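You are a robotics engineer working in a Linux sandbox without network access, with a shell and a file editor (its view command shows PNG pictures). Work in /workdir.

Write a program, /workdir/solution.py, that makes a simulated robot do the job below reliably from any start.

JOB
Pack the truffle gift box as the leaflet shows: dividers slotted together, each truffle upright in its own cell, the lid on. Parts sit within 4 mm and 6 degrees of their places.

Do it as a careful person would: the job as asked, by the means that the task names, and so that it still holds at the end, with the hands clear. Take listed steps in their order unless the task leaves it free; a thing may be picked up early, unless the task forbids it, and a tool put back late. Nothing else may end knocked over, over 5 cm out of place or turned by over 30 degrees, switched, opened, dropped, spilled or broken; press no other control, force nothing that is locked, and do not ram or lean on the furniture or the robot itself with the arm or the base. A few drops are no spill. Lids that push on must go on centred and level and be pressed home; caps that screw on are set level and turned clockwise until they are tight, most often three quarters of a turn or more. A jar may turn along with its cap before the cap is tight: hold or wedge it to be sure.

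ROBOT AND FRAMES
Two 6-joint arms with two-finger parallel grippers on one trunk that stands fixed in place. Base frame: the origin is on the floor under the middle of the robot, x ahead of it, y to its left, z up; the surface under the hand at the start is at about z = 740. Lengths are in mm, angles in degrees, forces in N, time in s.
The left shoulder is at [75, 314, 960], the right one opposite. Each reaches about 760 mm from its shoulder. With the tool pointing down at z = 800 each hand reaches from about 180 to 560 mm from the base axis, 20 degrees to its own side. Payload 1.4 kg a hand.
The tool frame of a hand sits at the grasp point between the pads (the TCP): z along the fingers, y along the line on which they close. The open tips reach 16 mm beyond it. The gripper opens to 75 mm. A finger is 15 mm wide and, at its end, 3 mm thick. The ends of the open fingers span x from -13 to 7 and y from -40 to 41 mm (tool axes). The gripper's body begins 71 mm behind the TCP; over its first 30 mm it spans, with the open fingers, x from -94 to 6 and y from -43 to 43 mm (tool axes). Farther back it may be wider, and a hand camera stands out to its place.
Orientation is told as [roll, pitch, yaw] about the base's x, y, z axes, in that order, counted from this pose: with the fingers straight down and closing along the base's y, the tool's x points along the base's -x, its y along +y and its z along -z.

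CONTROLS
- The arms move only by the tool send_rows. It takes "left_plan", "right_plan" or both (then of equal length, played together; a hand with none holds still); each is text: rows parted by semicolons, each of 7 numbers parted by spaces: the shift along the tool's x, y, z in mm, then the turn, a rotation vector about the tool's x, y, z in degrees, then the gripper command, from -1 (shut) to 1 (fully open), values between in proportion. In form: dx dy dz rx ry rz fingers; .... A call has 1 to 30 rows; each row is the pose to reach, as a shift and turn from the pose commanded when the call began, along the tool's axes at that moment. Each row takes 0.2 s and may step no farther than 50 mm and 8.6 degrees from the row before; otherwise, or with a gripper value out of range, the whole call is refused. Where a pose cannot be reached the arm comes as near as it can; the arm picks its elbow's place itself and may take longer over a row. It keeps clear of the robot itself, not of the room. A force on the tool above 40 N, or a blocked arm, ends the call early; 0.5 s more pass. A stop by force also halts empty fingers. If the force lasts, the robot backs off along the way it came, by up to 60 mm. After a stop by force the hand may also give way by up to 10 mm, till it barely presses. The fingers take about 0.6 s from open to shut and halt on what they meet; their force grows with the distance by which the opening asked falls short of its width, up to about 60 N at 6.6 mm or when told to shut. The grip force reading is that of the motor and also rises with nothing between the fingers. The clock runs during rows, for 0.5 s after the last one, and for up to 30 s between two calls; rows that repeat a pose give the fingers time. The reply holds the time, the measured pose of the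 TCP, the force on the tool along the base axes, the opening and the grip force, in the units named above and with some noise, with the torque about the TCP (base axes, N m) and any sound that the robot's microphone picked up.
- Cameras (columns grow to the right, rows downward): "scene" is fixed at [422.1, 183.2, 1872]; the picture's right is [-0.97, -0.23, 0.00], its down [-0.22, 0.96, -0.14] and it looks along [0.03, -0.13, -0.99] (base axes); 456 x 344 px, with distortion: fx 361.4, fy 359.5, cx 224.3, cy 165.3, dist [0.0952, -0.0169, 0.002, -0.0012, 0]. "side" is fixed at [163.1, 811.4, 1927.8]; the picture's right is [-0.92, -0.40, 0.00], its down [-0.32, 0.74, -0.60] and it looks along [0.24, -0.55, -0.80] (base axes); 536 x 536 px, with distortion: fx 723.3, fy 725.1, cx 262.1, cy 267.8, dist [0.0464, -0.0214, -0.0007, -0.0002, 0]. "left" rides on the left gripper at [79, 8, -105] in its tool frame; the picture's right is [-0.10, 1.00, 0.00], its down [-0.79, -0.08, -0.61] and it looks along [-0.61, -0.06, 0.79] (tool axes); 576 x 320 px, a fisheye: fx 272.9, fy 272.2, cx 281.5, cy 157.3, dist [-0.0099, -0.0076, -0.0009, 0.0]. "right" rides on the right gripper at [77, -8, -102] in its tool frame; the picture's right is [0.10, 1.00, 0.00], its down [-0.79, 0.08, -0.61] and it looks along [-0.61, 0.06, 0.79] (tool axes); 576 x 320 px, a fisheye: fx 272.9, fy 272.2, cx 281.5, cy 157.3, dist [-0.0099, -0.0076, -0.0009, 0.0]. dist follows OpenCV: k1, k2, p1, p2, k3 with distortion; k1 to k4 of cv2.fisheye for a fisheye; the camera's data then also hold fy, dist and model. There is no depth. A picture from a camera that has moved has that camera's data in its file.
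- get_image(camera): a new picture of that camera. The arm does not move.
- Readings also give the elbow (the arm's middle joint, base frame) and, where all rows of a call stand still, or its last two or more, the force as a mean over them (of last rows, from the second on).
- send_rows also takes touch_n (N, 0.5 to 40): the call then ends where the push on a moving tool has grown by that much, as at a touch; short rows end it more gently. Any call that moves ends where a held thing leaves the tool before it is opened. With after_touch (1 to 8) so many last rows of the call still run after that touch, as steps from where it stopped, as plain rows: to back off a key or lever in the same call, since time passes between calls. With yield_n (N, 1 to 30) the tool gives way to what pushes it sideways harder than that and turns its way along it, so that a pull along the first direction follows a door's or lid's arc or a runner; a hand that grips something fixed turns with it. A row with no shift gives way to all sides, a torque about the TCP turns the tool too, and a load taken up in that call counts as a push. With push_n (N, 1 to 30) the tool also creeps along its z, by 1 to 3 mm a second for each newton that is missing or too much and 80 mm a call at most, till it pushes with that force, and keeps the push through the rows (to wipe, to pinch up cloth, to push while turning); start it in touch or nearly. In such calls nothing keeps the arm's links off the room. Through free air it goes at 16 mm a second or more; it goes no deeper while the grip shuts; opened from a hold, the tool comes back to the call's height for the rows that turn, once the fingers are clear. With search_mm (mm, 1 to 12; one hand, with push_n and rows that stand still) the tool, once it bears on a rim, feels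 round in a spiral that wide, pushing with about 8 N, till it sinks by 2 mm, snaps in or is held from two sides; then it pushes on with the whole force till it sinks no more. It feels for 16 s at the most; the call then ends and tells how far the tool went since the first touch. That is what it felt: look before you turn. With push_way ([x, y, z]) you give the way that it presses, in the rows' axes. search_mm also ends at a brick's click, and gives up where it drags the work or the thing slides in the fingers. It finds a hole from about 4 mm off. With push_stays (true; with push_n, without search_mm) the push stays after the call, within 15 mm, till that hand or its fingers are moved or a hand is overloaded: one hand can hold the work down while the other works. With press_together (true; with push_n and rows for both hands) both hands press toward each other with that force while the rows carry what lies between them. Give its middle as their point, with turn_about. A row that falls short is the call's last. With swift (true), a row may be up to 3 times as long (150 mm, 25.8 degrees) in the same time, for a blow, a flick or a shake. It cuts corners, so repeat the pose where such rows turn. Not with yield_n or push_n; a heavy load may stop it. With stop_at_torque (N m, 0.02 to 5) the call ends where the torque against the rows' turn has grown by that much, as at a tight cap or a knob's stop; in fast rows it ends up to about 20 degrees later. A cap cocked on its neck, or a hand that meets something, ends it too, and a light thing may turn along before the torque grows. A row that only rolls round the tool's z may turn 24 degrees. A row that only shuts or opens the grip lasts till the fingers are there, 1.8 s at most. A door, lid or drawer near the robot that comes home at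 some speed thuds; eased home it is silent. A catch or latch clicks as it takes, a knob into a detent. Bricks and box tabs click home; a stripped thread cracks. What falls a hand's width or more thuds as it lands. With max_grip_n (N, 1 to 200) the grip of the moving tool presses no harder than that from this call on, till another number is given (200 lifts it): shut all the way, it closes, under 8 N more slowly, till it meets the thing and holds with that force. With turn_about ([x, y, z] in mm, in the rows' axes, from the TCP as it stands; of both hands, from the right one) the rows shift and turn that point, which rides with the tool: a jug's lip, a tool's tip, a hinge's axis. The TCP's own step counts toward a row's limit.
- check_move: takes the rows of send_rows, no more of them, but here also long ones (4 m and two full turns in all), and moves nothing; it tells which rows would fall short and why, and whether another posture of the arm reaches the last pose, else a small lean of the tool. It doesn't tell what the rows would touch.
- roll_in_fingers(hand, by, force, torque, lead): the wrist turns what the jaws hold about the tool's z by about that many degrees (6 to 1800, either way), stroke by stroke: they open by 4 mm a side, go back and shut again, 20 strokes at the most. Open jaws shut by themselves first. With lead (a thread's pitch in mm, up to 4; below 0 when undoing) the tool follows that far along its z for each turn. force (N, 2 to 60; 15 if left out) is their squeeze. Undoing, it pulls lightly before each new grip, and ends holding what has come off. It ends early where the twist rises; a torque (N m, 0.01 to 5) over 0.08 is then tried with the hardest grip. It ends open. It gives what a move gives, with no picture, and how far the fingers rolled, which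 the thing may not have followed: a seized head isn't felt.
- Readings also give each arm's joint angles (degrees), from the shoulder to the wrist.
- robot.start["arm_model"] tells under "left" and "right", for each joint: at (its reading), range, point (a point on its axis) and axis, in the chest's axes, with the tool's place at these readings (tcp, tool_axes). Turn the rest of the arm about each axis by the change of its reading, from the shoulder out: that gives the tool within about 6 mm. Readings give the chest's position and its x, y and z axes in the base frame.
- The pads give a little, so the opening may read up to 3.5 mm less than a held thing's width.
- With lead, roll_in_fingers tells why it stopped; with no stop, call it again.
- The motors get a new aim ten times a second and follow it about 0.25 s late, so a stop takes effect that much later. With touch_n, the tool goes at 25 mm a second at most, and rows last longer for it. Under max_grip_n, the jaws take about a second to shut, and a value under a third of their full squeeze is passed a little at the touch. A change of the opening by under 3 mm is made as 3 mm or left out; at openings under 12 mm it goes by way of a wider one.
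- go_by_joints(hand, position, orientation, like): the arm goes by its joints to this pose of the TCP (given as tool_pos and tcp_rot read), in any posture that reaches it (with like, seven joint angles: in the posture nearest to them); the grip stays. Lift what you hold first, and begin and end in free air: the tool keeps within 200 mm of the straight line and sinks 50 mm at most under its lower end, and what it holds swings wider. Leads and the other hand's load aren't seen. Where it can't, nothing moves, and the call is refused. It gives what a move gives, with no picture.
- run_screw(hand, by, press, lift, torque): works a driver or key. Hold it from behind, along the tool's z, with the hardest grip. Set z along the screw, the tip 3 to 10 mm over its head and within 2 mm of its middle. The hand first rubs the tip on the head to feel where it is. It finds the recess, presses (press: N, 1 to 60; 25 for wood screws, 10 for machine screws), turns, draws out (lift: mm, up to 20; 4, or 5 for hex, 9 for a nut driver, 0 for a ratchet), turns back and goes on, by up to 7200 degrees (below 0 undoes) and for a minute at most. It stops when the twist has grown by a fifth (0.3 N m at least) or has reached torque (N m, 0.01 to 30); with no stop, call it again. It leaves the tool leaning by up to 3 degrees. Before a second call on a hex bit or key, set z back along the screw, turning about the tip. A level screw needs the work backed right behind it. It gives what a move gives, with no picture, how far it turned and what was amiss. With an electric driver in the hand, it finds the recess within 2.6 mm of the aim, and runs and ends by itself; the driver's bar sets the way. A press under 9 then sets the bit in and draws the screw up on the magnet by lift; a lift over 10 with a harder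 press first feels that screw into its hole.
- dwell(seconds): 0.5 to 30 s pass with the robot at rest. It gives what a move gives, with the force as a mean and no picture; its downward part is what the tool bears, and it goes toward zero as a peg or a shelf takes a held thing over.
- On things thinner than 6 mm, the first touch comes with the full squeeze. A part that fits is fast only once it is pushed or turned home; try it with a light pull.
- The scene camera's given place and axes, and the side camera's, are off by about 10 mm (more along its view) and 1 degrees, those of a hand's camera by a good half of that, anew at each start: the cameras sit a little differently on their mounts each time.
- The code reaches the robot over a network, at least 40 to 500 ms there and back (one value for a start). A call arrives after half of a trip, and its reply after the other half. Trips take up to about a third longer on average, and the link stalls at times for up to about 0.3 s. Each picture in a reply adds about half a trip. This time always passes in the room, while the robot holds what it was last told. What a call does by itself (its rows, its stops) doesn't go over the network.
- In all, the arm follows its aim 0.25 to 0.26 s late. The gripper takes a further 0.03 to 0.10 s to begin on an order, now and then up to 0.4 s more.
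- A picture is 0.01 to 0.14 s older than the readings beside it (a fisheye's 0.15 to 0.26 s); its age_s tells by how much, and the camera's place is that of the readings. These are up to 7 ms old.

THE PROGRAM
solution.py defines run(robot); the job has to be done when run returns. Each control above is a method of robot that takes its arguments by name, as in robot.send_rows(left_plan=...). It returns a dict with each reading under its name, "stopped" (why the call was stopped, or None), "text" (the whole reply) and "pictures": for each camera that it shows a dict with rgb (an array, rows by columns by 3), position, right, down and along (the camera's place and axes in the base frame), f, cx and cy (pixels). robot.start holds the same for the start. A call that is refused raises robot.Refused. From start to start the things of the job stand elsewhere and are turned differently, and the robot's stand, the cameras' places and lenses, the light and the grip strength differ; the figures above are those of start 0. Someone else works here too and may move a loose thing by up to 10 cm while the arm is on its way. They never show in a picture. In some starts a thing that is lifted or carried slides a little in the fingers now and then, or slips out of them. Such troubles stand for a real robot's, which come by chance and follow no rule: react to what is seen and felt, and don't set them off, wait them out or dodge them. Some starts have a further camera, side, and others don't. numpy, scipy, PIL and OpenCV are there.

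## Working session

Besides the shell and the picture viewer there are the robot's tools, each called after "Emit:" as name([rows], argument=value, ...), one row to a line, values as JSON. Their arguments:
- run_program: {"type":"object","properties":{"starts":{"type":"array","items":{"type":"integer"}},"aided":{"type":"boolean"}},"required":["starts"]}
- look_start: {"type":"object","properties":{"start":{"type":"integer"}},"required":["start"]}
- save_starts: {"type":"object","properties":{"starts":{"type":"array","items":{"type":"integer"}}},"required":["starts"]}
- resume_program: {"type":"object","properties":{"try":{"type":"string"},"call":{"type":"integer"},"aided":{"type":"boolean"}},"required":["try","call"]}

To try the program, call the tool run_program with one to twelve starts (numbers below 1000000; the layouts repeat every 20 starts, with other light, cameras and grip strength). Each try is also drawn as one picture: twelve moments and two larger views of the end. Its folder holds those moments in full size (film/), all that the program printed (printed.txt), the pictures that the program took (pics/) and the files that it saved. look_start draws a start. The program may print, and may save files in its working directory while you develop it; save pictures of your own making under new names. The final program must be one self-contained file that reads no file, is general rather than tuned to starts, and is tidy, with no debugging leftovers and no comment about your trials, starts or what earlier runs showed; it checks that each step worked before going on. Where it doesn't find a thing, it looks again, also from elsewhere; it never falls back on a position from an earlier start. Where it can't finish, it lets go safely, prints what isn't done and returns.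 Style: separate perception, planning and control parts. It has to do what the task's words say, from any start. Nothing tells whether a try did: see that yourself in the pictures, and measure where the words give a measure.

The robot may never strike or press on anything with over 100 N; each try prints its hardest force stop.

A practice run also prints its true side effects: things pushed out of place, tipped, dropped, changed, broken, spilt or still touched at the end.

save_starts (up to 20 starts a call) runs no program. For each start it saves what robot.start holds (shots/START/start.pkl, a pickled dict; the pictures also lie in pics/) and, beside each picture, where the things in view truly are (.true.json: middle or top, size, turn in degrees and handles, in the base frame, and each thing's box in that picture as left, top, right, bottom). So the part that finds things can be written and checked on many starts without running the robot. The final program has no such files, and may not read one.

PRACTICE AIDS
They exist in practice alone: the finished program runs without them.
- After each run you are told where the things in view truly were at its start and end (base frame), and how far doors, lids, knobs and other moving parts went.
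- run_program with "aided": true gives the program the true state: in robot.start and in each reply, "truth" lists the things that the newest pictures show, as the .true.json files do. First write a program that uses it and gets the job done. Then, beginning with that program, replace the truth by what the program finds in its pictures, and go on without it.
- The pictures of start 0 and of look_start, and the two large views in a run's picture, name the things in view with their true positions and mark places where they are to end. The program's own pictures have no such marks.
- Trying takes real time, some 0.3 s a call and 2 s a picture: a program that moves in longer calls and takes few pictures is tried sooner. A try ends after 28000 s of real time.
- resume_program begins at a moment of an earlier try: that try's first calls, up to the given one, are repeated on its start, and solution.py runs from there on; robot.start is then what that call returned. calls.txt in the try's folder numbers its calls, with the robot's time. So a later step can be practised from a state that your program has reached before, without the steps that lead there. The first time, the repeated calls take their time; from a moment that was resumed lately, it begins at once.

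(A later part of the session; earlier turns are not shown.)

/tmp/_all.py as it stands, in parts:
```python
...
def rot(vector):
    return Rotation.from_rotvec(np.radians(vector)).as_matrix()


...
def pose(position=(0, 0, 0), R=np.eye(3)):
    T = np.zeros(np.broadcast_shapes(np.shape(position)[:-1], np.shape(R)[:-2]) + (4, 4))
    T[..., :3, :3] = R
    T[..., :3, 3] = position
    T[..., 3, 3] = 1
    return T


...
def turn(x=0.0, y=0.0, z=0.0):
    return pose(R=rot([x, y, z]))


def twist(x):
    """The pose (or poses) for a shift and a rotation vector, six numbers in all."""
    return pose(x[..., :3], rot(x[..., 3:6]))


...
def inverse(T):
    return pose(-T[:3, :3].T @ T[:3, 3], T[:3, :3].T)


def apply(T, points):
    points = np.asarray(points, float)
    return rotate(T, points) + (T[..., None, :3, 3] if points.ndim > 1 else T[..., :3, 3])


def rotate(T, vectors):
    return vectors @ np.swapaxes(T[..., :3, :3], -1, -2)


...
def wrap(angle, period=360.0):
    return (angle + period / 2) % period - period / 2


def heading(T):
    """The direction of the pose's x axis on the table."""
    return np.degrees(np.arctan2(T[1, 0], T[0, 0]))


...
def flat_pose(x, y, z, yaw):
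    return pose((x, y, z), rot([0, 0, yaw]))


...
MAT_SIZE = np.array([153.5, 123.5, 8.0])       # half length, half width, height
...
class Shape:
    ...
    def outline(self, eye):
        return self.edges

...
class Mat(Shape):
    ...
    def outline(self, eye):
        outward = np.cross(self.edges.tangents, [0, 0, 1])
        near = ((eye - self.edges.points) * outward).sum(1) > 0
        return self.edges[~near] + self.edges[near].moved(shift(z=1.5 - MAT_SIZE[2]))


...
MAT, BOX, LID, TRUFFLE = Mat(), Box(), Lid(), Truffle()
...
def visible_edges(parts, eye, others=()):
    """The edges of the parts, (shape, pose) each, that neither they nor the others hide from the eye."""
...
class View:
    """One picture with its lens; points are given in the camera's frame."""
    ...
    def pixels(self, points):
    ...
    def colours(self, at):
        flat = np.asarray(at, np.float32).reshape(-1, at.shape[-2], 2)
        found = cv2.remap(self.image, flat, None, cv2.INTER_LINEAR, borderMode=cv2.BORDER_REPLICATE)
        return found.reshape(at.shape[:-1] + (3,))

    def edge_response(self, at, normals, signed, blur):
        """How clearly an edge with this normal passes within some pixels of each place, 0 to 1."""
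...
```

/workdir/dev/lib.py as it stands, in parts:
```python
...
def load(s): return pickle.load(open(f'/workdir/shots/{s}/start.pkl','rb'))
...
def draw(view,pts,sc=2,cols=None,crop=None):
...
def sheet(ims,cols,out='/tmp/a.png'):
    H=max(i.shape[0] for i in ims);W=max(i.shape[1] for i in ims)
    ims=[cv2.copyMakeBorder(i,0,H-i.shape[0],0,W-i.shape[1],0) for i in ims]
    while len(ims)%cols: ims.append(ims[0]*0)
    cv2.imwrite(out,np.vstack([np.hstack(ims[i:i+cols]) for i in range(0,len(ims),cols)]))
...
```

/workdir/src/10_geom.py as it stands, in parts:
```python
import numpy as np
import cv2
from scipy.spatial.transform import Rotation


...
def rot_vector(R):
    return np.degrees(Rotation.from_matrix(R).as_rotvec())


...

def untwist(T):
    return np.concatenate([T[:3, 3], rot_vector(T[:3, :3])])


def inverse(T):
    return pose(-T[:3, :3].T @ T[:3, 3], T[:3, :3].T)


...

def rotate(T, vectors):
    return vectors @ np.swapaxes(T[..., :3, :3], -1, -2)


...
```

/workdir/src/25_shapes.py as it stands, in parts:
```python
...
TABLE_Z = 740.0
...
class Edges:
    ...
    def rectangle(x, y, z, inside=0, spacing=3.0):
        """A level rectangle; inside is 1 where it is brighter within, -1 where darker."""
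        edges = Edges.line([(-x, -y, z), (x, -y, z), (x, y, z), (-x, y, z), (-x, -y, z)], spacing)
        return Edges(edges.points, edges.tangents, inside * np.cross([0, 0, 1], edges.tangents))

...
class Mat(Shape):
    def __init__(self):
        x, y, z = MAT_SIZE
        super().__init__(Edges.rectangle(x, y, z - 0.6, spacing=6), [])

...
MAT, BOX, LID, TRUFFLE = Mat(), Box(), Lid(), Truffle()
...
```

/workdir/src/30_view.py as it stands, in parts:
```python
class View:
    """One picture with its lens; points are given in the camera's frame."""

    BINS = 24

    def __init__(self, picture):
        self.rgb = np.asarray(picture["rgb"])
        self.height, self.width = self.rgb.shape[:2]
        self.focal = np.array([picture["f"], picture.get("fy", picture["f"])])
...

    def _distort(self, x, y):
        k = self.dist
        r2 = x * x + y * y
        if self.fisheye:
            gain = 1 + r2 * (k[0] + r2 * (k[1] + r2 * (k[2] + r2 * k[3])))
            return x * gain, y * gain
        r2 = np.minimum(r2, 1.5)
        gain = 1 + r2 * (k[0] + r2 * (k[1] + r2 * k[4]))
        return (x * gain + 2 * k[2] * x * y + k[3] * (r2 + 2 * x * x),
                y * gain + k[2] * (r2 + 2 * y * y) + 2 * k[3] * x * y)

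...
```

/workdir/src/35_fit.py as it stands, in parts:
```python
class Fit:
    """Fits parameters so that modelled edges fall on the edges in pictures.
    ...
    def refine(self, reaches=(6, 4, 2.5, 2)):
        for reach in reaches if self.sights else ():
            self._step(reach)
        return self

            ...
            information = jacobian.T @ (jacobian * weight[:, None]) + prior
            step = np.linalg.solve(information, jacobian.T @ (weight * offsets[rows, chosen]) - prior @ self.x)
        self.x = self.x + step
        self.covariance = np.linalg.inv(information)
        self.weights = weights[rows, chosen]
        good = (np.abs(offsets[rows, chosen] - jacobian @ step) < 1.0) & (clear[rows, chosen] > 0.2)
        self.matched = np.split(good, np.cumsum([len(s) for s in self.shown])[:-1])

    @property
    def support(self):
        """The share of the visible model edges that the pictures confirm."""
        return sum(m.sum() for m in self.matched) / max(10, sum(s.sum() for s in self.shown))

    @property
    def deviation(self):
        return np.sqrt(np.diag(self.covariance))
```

View /tmp/a.png

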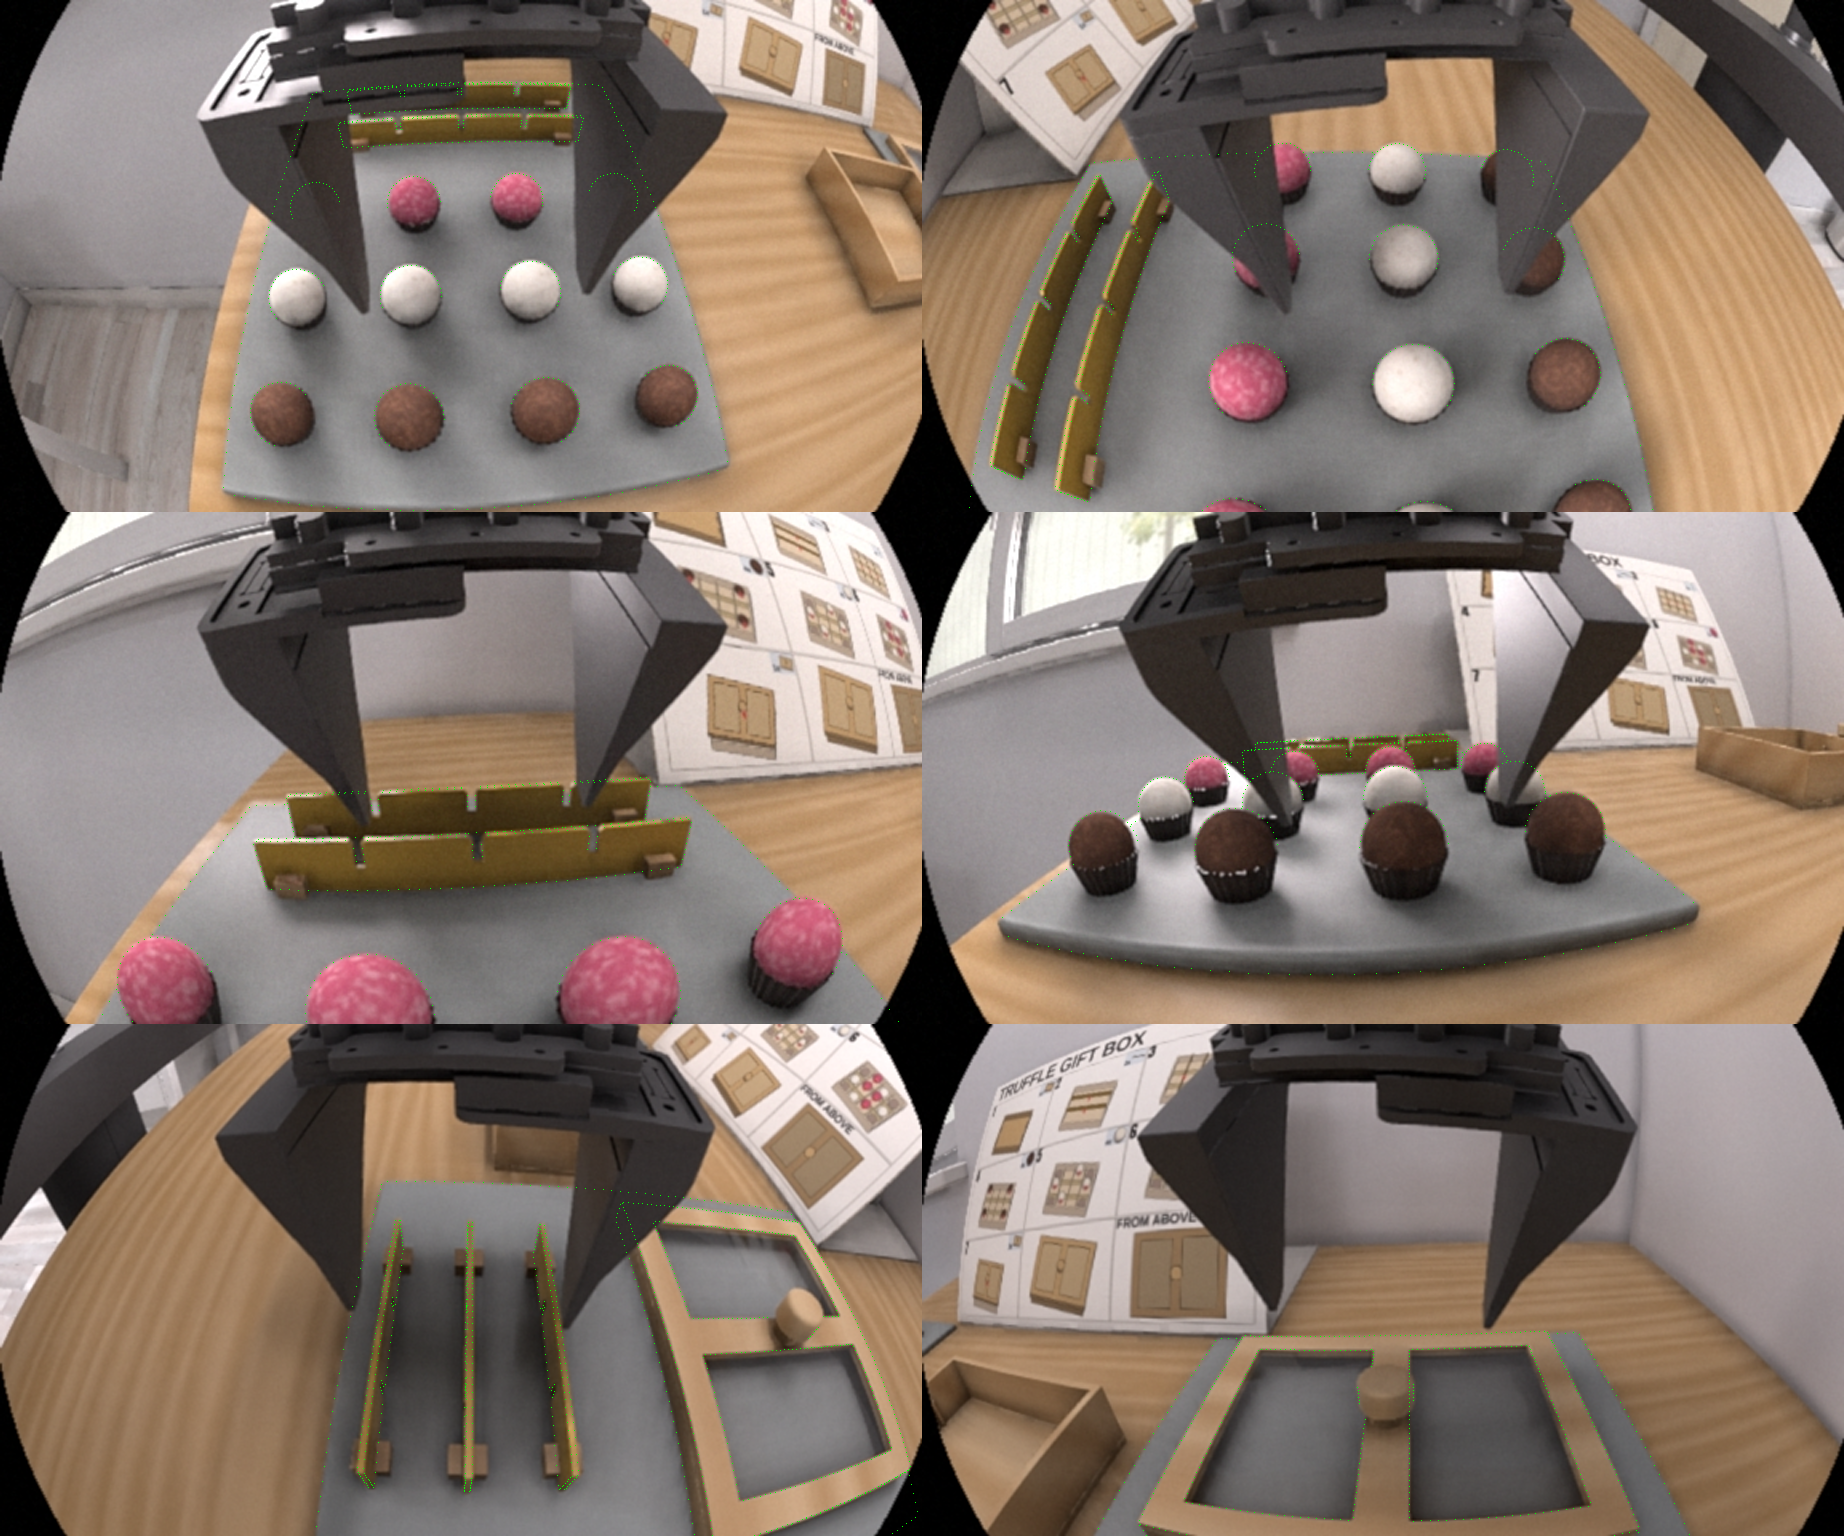

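```bash
cd /workdir/dev; cat > ../src/40_find.py <<'E'


def warmth(colours):
    """Near 0 for grey things, about 0.2 for wood, more for gold card."""
    return (colours[..., 0] - colours[..., 2]) / (colours.sum(-1) + 30)


def sweep(view, camera, shape, z, xs, ys, yaws, blur, count):
    """The level poses on a grid where the shape's outline agrees best with the picture."""
    back = inverse(camera)
    edges = visible_edges([(shape, np.eye(4))], np.array([0.3, 0.2, camera[2, 3] - z]))
    edges = edges[::max(1, len(edges) // 70)]
    places = np.stack(np.meshgrid(xs, ys, [z]), -1).reshape(-1, 3)
    scores = []
    for yaw in yaws:
        T = back @ pose(places, rot([0, 0, yaw]))
        at, normals = view.outline(apply(T, edges.points), rotate(T, edges.tangents))
        scores.append(view.edge_response(at, normals, edges.signed, blur).mean(-1))
    scores, found = np.array(scores), []
    for _ in range(count):
        i, k = np.unravel_index(scores.argmax(), scores.shape)
        found.append(flat_pose(*places[k], yaws[i]))
        near = np.linalg.norm(places - places[k], axis=1) < 25
        scores[np.ix_(np.abs(wrap(yaws - yaws[i], 180)) < 20, near)] = -1
    return found


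def planar(x):
    """The level pose (or poses) for two shifts and a turn."""
    return twist(x[..., :3] @ np.eye(6)[[0, 1, 5]])


def find_from_afar(view, shape, z, others=()):
    """Likely poses of a large thing in a fixed camera's picture, as (support, pose), the best first."""
    back, found = inverse(view.pose), []
    for guess in sweep(view, view.pose, shape, z, np.arange(280, 760, 12.0), np.arange(-540, 541, 12.0),
                       np.arange(-90, 90, 7.5), 4, 10):
        edges = visible_edges([(shape, np.eye(4))], apply(inverse(guess), view.pose[:3, 3]),
                              [(other, inverse(guess) @ T) for other, T in others])
        fit = Fit([(view, edges, lambda x: back @ guess @ planar(x) @ pose(x[..., 3:] * (0, 0, 1)))], (8, 8, 5, 10))
        fit.refine((4, 3, 2, 1.5))
        found.append((fit.quality, guess @ planar(fit.x)))
    return sorted(found, key=lambda item: -item[0])


def is_grey(view, place):
    """Whether most of a mat at this pose shows the colour of one."""
    spots = np.stack(np.meshgrid(np.linspace(-1, 1, 15), np.linspace(-1, 1, 13), [1]), -1).reshape(-1, 3)
    within, around = (view.colours(view.pixels(apply(inverse(view.pose) @ place, points))) for points in
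                      (spots * (MAT_SIZE - (10, 10, 0)), (spots * (MAT_SIZE + (15, 15, -8)))[np.abs(spots[:, :2]).max(1) == 1]))
    return np.percentile(warmth(around), 60) - np.percentile(warmth(within), 40) > 0.08
E
python - <<'E'
s=open('../src/35_fit.py').read()
s=s.replace('''    @property
    def deviation''','''    @property
    def quality(self):
        """How clear and close the matched edges are, over all modelled ones, 0 to 1."""
        return self.weights.mean() if self.sights else 0.0

    @property
    def deviation''')
open('../src/35_fit.py','w').write(s)
E
cat > t5.py <<'E'
from lib import *
import time
ims=[]
for s in range(20):
    d=load(s);v=View(d['pictures']['scene']);tr=json.load(open(f'/workdir/shots/{s}/pics/000_scene.true.json'))['things'];t=time.time()
    ms=[(q,T) for q,T in find_from_afar(v,MAT,740) if is_grey(v,T)];mats=[]
    for q,T in ms:
        if all(np.linalg.norm(T[:3,3]-U[:3,3])>230 for _,U in mats): mats.append((q,T))
    bs=find_from_afar(v,BOX,740);b=[t for t in tr if t['name']=='gift box']
    f=lambda q,T:'%.2f(%d,%d,%d)'%(q,T[0,3],T[1,3],heading(T))
    print(s,'mats',[f(*m) for m in mats],'box',[f(*m) for m in bs[:3]],b and (b[0]['centre'][:2],b[0]['yaw']),round(time.time()-t,1))
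    ims.append(draw(v,[apply(inverse(v.pose)@T,sh.edges.points) for sh,T in [(BOX,bs[0][1])]+[(MAT,m[1]) for m in mats]],1))
sheet(ims,4)
E
python t5.py
```

```text
0 mats ['0.80(585,359,0)', '0.67(562,-273,0)'] box ['0.58(566,-33,-92)', '0.31(640,-271,-90)', '0.28(632,-252,-90)'] ([569.0, -40.0], -92.0) 2.5
1 mats ['0.77(591,371,0)', '0.59(575,-258,0)'] box ['0.41(568,14,60)', '0.36(642,-253,-90)', '0.29(646,-276,-90)'] ([564.0, -2.0], -119.0) 2.1
2 mats ['0.62(550,-298,0)', '0.58(538,319,0)'] box ['0.51(552,-3,-82)', '0.34(623,-305,-90)', '0.21(483,278,-90)'] ([565.0, 20.0], -83.0) 2.4
3 mats ['0.80(571,372,0)', '0.66(575,-253,0)'] box ['0.49(537,59,75)', '0.33(616,-235,-89)', '0.29(627,-272,-89)'] ([548.0, 41.0], -105.0) 2.4
4 mats ['0.64(580,338,0)', '0.59(583,-291,-1)'] box ['0.63(587,60,-87)', '0.36(632,-278,-91)', '0.33(585,113,-87)'] ([569.0, 76.0], -87.0) 2.6
5 mats ['0.78(586,383,0)', '0.52(579,-231,0)'] box ['0.48(601,28,-63)', '0.35(608,11,-64)', '0.30(672,-221,-89)'] ([584.0, 2.0], -65.0) 2.6
6 mats ['0.73(599,335,-1)', '0.64(564,-291,-1)', '0.45(752,52,-91)'] box ['0.58(571,-25,65)', '0.36(563,-43,65)', '0.29(631,-277,-91)'] ([566.0, -10.0], -113.0) 2.6
7 mats ['0.82(571,357,0)', '0.62(553,-274,0)'] box ['0.52(552,-17,-79)', '0.34(632,-280,-89)', '0.33(536,-20,-79)'] ([568.0, -18.0], -79.0) 2.2
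8 mats ['0.59(568,-293,0)', '0.56(585,327,-2)'] box ['0.37(635,-286,-90)', '0.32(539,35,-80)', '0.28(552,15,-80)'] ([546.0, 52.0], -80.0) 2.4
9 mats ['0.74(585,331,0)', '0.74(594,-286,0)'] box ['0.57(577,15,-61)', '0.37(646,-281,-90)', '0.36(569,28,-60)'] ([569.0, 27.0], -61.0) 2.6
10 mats ['0.85(599,380,0)', '0.62(588,-248,0)'] box ['0.52(578,83,81)', '0.32(665,-241,-89)', '0.29(650,-262,-89)'] ([564.0, 57.0], -99.0) 2.6
11 mats ['0.72(572,-284,0)', '0.61(539,336,0)'] box ['0.58(554,-23,-62)', '0.37(627,-279,-90)', '0.37(546,-4,-62)'] ([564.0, -16.0], -63.0) 2.5
12 mats ['0.79(602,356,0)', '0.65(596,-271,0)'] box ['0.51(583,32,-72)', '0.32(660,-266,-90)', '0.31(592,12,-72)'] ([570.0, 30.0], -72.0) 2.6
13 mats ['0.74(579,348,0)', '0.56(604,-277,0)'] box ['0.44(556,13,-53)', '0.37(640,-272,-88)', '0.30(668,-269,-89)'] ([558.0, 17.0], -55.0) 2.5
14 mats ['0.72(592,358,0)', '0.52(577,-269,0)'] box ['0.54(562,35,81)', '0.33(642,-264,-90)', '0.22(573,29,-89)'] ([556.0, 30.0], -98.0) 2.4
15 mats ['0.62(583,399,0)', '0.52(579,-245,0)'] box ['0.53(574,56,-86)', '0.31(617,-233,-90)', '0.26(650,-231,-90)'] ([576.0, 33.0], -86.0) 2.4
16 mats ['0.82(562,347,0)', '0.63(550,-282,0)'] box ['0.47(533,-12,-69)', '0.35(622,-276,-89)', '0.30(541,-31,-69)'] ([552.0, -4.0], -70.0) 2.4
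17 mats ['0.81(592,354,0)', '0.67(570,-275,0)'] box ['0.52(555,-11,-88)', '0.28(640,-265,-90)', '0.27(665,-279,-90)'] ([552.0, -11.0], -89.0) 2.3
18 mats ['0.80(579,362,-1)', '0.66(586,-262,0)'] box ['0.58(546,36,70)', '0.37(553,51,69)', '0.33(648,-256,-89)'] ([548.0, 24.0], -110.0) 2.1
19 mats ['0.61(584,-276,0)', '0.60(570,358,-89)'] box ['0.59(568,1,76)', '0.36(650,-270,-90)', '0.30(659,-217,0)'] ([556.0, 1.0], -103.0) 2.1
```

View /tmp/a.png

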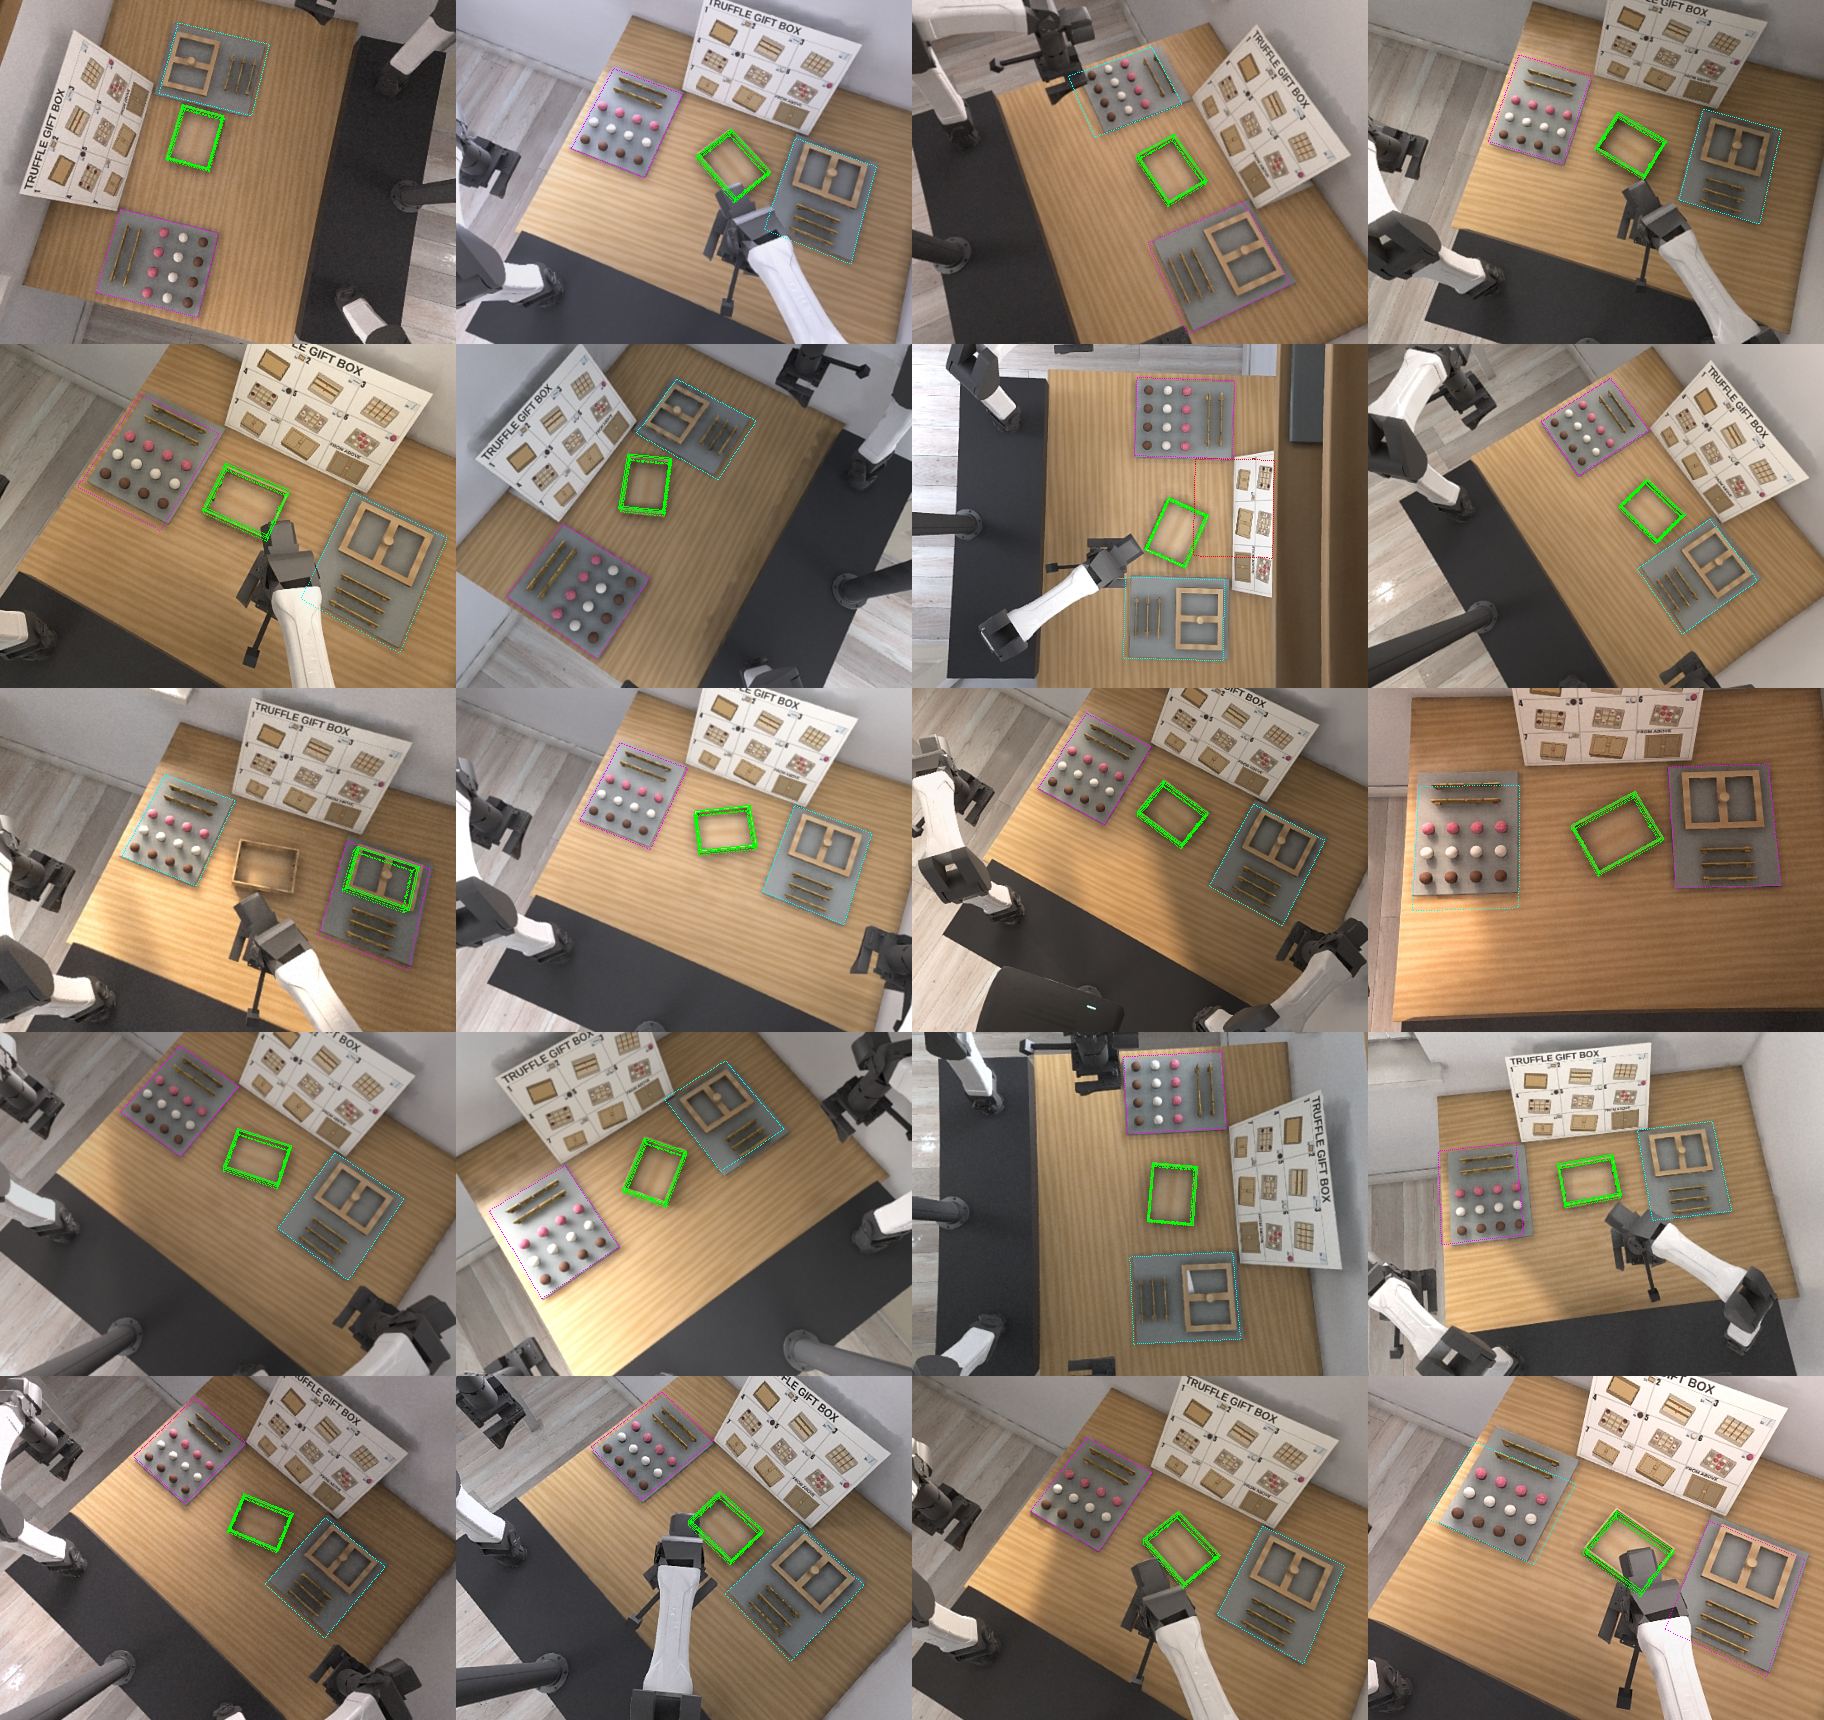

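```bash
cd /workdir/src; python - <<'E'
import re
def sub(f,a,b):
    s=open(f).read();assert a in s,(f,a);open(f,'w').write(s.replace(a,b))
sub('10_geom.py','''    return pose(-T[:3, :3].T @ T[:3, 3], T[:3, :3].T)
''','''    back = np.swapaxes(T[..., :3, :3], -1, -2)
    return pose(-(back @ T[..., :3, 3:])[..., 0], back)
''')
sub('10_geom.py','import numpy as np\nimport cv2\nfrom scipy.spatial.transform import Rotation\n','import copy\nfrom functools import cached_property\n\nimport cv2\nimport numpy as np\nfrom scipy.optimize import least_squares\nfrom scipy.spatial.transform import Rotation\n')
sub('10_geom.py','''def untwist(T):''','''def planar(x):
    """The level pose (or poses) for two shifts and a turn."""
    return twist(x[..., :3] @ np.eye(6)[[0, 1, 5]])


def untwist(T):''')
sub('10_geom.py','''def rotate(T, vectors):''','''def difference(a, b):
    """The shift and the rotation vector that lead from pose b to pose a, along their parent's axes."""
    return np.concatenate([a[:3, 3] - b[:3, 3], rot_vector(a[:3, :3] @ b[:3, :3].T)])


def displaced(T, change):
    return pose(T[:3, 3] + change[..., :3], rot(change[..., 3:]) @ T[:3, :3])


def rotate(T, vectors):''')
sub('25_shapes.py','Edges.rectangle(x, y, z - 0.6, spacing=6)','Edges.rectangle(x, y, z - 0.6, 1, 6)')
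sub('30_view.py','''    def _distort(self''','''    @cached_property
    def tinted(self):
        """The same view with grey things bright and wood dark, whatever the light."""
        view = copy.copy(self)
        view.image = np.repeat(np.clip(170 - 450 * warmth(self.image), 20, 230)[..., None], 3, 2)
        view._responses = {}
        return view

    def _distort(self''')
sub('30_view.py','''class View:''','''def warmth(colours):
    """Near 0 for grey things, about 0.2 for wood, more for gold card."""
    return (colours[..., 0] - colours[..., 2]) / (colours.sum(-1) + 30)


class View:''')
E
cat > 40_find.py <<'E'


def sweep(view, shape, z, xs, ys, yaws, count):
    """The level poses on a grid where the shape's outline agrees best with the picture."""
    back = inverse(view.pose)
    edges = visible_edges([(shape, np.eye(4))], np.array([0.3, 0.2, view.pose[2, 3] - z]))
    edges = edges[::max(1, len(edges) // 70)]
    places = np.stack(np.meshgrid(xs, ys, [z]), -1).reshape(-1, 3)
    scores = []
    for yaw in yaws:
        T = back @ pose(places, rot([0, 0, yaw]))
        at, normals = view.outline(apply(T, edges.points), rotate(T, edges.tangents))
        scores.append(view.edge_response(at, normals, edges.signed, 4).mean(-1))
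    scores, found = np.array(scores), []
    for _ in range(count):
        i, k = np.unravel_index(scores.argmax(), scores.shape)
        found.append(flat_pose(*places[k], yaws[i]))
        near = np.linalg.norm(places - places[k], axis=1) < 25
        scores[np.ix_(np.abs(wrap(yaws - yaws[i], 180)) < 20, near)] = -1
    return found


def find_from_afar(view, shape, z):
    """Likely poses of a large thing in a fixed camera's picture, as (quality, pose), the best first."""
    view = view.tinted if shape is MAT else view
    back, found = inverse(view.pose), []
    for guess in sweep(view, shape, z, np.arange(280, 760, 12.0), np.arange(-540, 541, 12.0), np.arange(-90, 90, 7.5), 16):
        edges = visible_edges([(shape, np.eye(4))], apply(inverse(guess), view.pose[:3, 3]))
        fit = Fit([(view, edges, lambda x: back @ guess @ planar(x) @ pose(x[..., 3:] * (0, 0, 1)))], (8, 8, 5, 10))
        fit.refine((4, 3, 2, 1.5))
        found.append((fit.quality, guess @ planar(fit.x)))
    return sorted(found, key=lambda item: -item[0])


def apart(a, b):
    return np.linalg.norm(a[:2, 3] - b[:2, 3])


def overview(view):
    """The poses of the box, the lid and the left and right mat; None for what doesn't show."""
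    def best(candidates, least, allowed):
        return next((T for quality, T in candidates if quality > least and allowed(T)), None)

    mats = find_from_afar(view, MAT, TABLE_Z)
    lid = best(find_from_afar(view, LID, TABLE_Z + MAT_SIZE[2]), 0.33, lambda T: True)
    return {"left": best(mats, 0.4, lambda T: T[1, 3] > 100), "right": best(mats, 0.4, lambda T: T[1, 3] < -100), "lid": lid,
            "box": best(find_from_afar(view, BOX, TABLE_Z), 0.22, lambda T: lid is None or apart(T, lid) > 130)}
E
cd ../dev; cat > t5.py <<'E'
from lib import *
import time
ims=[]
f=lambda q,T:'%.2f(%d,%d,%d)'%(q,T[0,3],T[1,3],heading(T))
for s in range(20):
  for cam in ('scene','side'):
    d=load(s);v=View(d['pictures'][cam]);tr=json.load(open(f'/workdir/shots/{s}/pics/000_scene.true.json'))['things'];t=time.time()
    o=overview(v);b=[t for t in tr if t['name']=='gift box']
    print(s,cam,{k:T is not None and (int(T[0,3]),int(T[1,3]),int(heading(T))) for k,T in o.items()},b and (b[0]['centre'][:2],b[0]['yaw']),[round(find_from_afar(v,sh,z)[k][0],2) for sh,z,k in ((MAT,740,1),(MAT,740,2),(LID,748,0),(LID,748,1))] if cam=='scene' else '')
E
python t5.py | sed 's/np.float64//g'
```

```text
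0 scene {'left': (582, 357, 0), 'right': (575, -266, 0), 'lid': (637, -270, -90), 'box': (566, -33, -92)} ([569.0, -40.0], -92.0) [(0.88), (0.69), (0.81), (0.58)]
0 side {'left': (575, 359, 0), 'right': (570, -270, 0), 'lid': (632, -271, -90), 'box': (560, -35, -92)} ([569.0, -40.0], -92.0) 
1 scene {'left': (585, 365, 0), 'right': (582, -254, 0), 'lid': (647, -259, -90), 'box': (568, 14, 60)} ([564.0, -2.0], -119.0) [(0.8), (0.61), (0.78), (0.47)]
1 side {'left': (573, 362, 0), 'right': (571, -258, 0), 'lid': (634, -266, -90), 'box': (556, 5, 60)} ([564.0, -2.0], -119.0) 
2 scene {'left': (574, 328, 0), 'right': (565, -300, 0), 'lid': (628, -300, -90), 'box': (552, -3, -82)} ([565.0, 20.0], -83.0) [(0.67), (0.66), (0.81), (0.42)]
2 side {'left': (582, 359, 0), 'right': (584, -269, 0), 'lid': False, 'box': (566, 26, -82)} ([565.0, 20.0], -83.0) 
3 scene {'left': (568, 368, 0), 'right': (574, -253, 0), 'lid': (637, -256, -89), 'box': (537, 59, 75)} ([548.0, 41.0], -105.0) [(0.88), (0.66), (0.78), (0.44)]
3 side {'left': (587, 361, 0), 'right': (591, -260, 0), 'lid': (649, -269, -89), 'box': (556, 63, 75)} ([548.0, 41.0], -105.0) 
4 scene {'left': (606, 332, 0), 'right': (593, -289, -1), 'lid': (655, -291, -91), 'box': (587, 60, -87)} ([569.0, 76.0], -87.0) [(0.81), (0.61), (0.84), (0.38)]
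4 side {'left': (585, 352, 0), 'right': (588, -275, 0), 'lid': (649, -274, -89), 'box': (573, 77, -86)} ([569.0, 76.0], -87.0) 
5 scene {'left': (584, 383, 0), 'right': (604, -246, 0), 'lid': (667, -249, -89), 'box': (601, 28, -63)} ([584.0, 2.0], -65.0) [(0.82), (0.6), (0.76), (0.49)]
5 side {'left': (559, 353, 0), 'right': (571, -281, 0), 'lid': (633, -284, -89), 'box': (571, -3, -64)} ([584.0, 2.0], -65.0) 
6 scene {'left': (597, 332, -1), 'right': (580, -288, -1), 'lid': (643, -293, -91), 'box': (571, -25, 65)} ([566.0, -10.0], -113.0) [(0.91), (0.67), (0.85), (0.43)]
6 side {'left': (570, 340, 0), 'right': (579, -290, 1), 'lid': (642, -291, -89), 'box': (560, -21, 68)} ([566.0, -10.0], -113.0) 
7 scene {'left': (567, 352, 0), 'right': (565, -273, 0), 'lid': (628, -275, -89), 'box': (552, -17, -79)} ([568.0, -18.0], -79.0) [(0.84), (0.65), (0.84), (0.48)]
7 side {'left': (585, 350, 0), 'right': (588, -276, 0), 'lid': (649, -276, -89), 'box': (573, -20, -79)} ([568.0, -18.0], -79.0) 
8 scene {'left': (582, 331, -2), 'right': (577, -289, 0), 'lid': (640, -292, -90), 'box': (539, 35, -80)} ([546.0, 52.0], -80.0) [(0.86), (0.64), (0.79), (0.46)]
8 side {'left': (576, 346, -1), 'right': (585, -277, 0), 'lid': (647, -282, -89), 'box': (548, 48, -79)} ([546.0, 52.0], -80.0) 
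9 scene {'left': (592, 337, 0), 'right': (589, -284, 0), 'lid': (651, -287, -90), 'box': (577, 15, -61)} ([569.0, 27.0], -61.0) [(0.91), (0.61), (0.81), (0.39)]
9 side {'left': (576, 356, 0), 'right': (579, -269, 0), 'lid': (640, -270, -89), 'box': (565, 30, -60)} ([569.0, 27.0], -61.0) 
10 scene {'left': (594, 376, 0), 'right': (596, -246, 0), 'lid': (660, -248, -89), 'box': (578, 83, 81)} ([564.0, 57.0], -99.0) [(0.92), (0.65), (0.83), (0.45)]
10 side {'left': (576, 356, 0), 'right': (572, -269, 0), 'lid': (634, -273, -90), 'box': (558, 60, 80)} ([564.0, 57.0], -99.0) 
11 scene {'left': (576, 341, 0), 'right': (569, -281, 0), 'lid': (631, -284, -90), 'box': (554, -23, -62)} ([564.0, -16.0], -63.0) [(0.87), (0.62), (0.77), (0.46)]
11 side {'left': (577, 359, 0), 'right': (582, -268, 0), 'lid': (644, -270, -89), 'box': (563, -10, -62)} ([564.0, -16.0], -63.0) 
12 scene {'left': (597, 350, 0), 'right': (591, -269, 0), 'lid': (654, -272, -90), 'box': (583, 32, -72)} ([570.0, 30.0], -72.0) [(0.92), (0.65), (0.85), (0.5)]
12 side {'left': (587, 353, 0), 'right': (590, -281, 0), 'lid': (645, -271, -90), 'box': (565, 55, -71)} ([570.0, 30.0], -72.0) 
13 scene {'left': (574, 345, 0), 'right': (582, -275, 0), 'lid': (645, -278, -88), 'box': (556, 13, -53)} ([558.0, 17.0], -55.0) [(0.82), (0.58), (0.75), (0.45)]
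13 side {'left': (599, 352, 0), 'right': (602, -269, 0), 'lid': (660, -278, -89), 'box': (574, 16, -55)} ([558.0, 17.0], -55.0) 
14 scene {'left': (589, 353, 0), 'right': (585, -267, 0), 'lid': (647, -270, -90), 'box': (562, 35, 81)} ([556.0, 30.0], -98.0) [(0.87), (0.62), (0.84), (0.51)]
14 side {'left': (568, 340, 0), 'right': (563, -287, 0), 'lid': (624, -287, -90), 'box': (570, 298, -89)} ([556.0, 30.0], -98.0) 
15 scene {'left': (578, 372, 0), 'right': (580, -249, 0), 'lid': (644, -252, -90), 'box': (574, 56, -86)} ([576.0, 33.0], -86.0) [(0.86), (0.86), (0.79), (0.49)]
15 side {'left': (576, 358, 0), 'right': (576, -267, 0), 'lid': (639, -273, -90), 'box': (572, 35, -86)} ([576.0, 33.0], -86.0) 
16 scene {'left': (558, 341, 0), 'right': (565, -282, 1), 'lid': (628, -282, -88), 'box': (533, -12, -69)} ([552.0, -4.0], -70.0) [(0.76), (0.65), (0.82), (0.5)]
16 side {'left': (583, 346, 0), 'right': (583, -277, 0), 'lid': (645, -280, -89), 'box': (554, -10, -70)} ([552.0, -4.0], -70.0) 
17 scene {'left': (587, 348, 0), 'right': (581, -274, 0), 'lid': (644, -275, -90), 'box': (555, -11, -88)} ([552.0, -11.0], -89.0) [(0.82), (0.64), (0.86), (0.48)]
17 side {'left': (582, 353, 0), 'right': (587, -269, 0), 'lid': (649, -274, -89), 'box': (556, -11, -88)} ([552.0, -11.0], -89.0) 
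18 scene {'left': (575, 358, -1), 'right': (581, -260, 0), 'lid': (644, -262, -90), 'box': (546, 36, 70)} ([548.0, 24.0], -110.0) [(0.92), (0.92), (0.83), (0.48)]
18 side {'left': (580, 350, -1), 'right': (584, -270, 0), 'lid': (642, -275, -89), 'box': (547, 24, 69)} ([548.0, 24.0], -110.0) 
19 scene {'left': (596, 342, 0), 'right': (592, -273, 0), 'lid': (654, -275, -90), 'box': (568, 1, 76)} ([556.0, 1.0], -103.0) [(0.78), (0.64), (0.84), (0.41)]
19 side {'left': (581, 342, 0), 'right': (578, -274, 0), 'lid': (637, -281, -90), 'box': (552, -3, 76)} ([556.0, 1.0], -103.0) 
```

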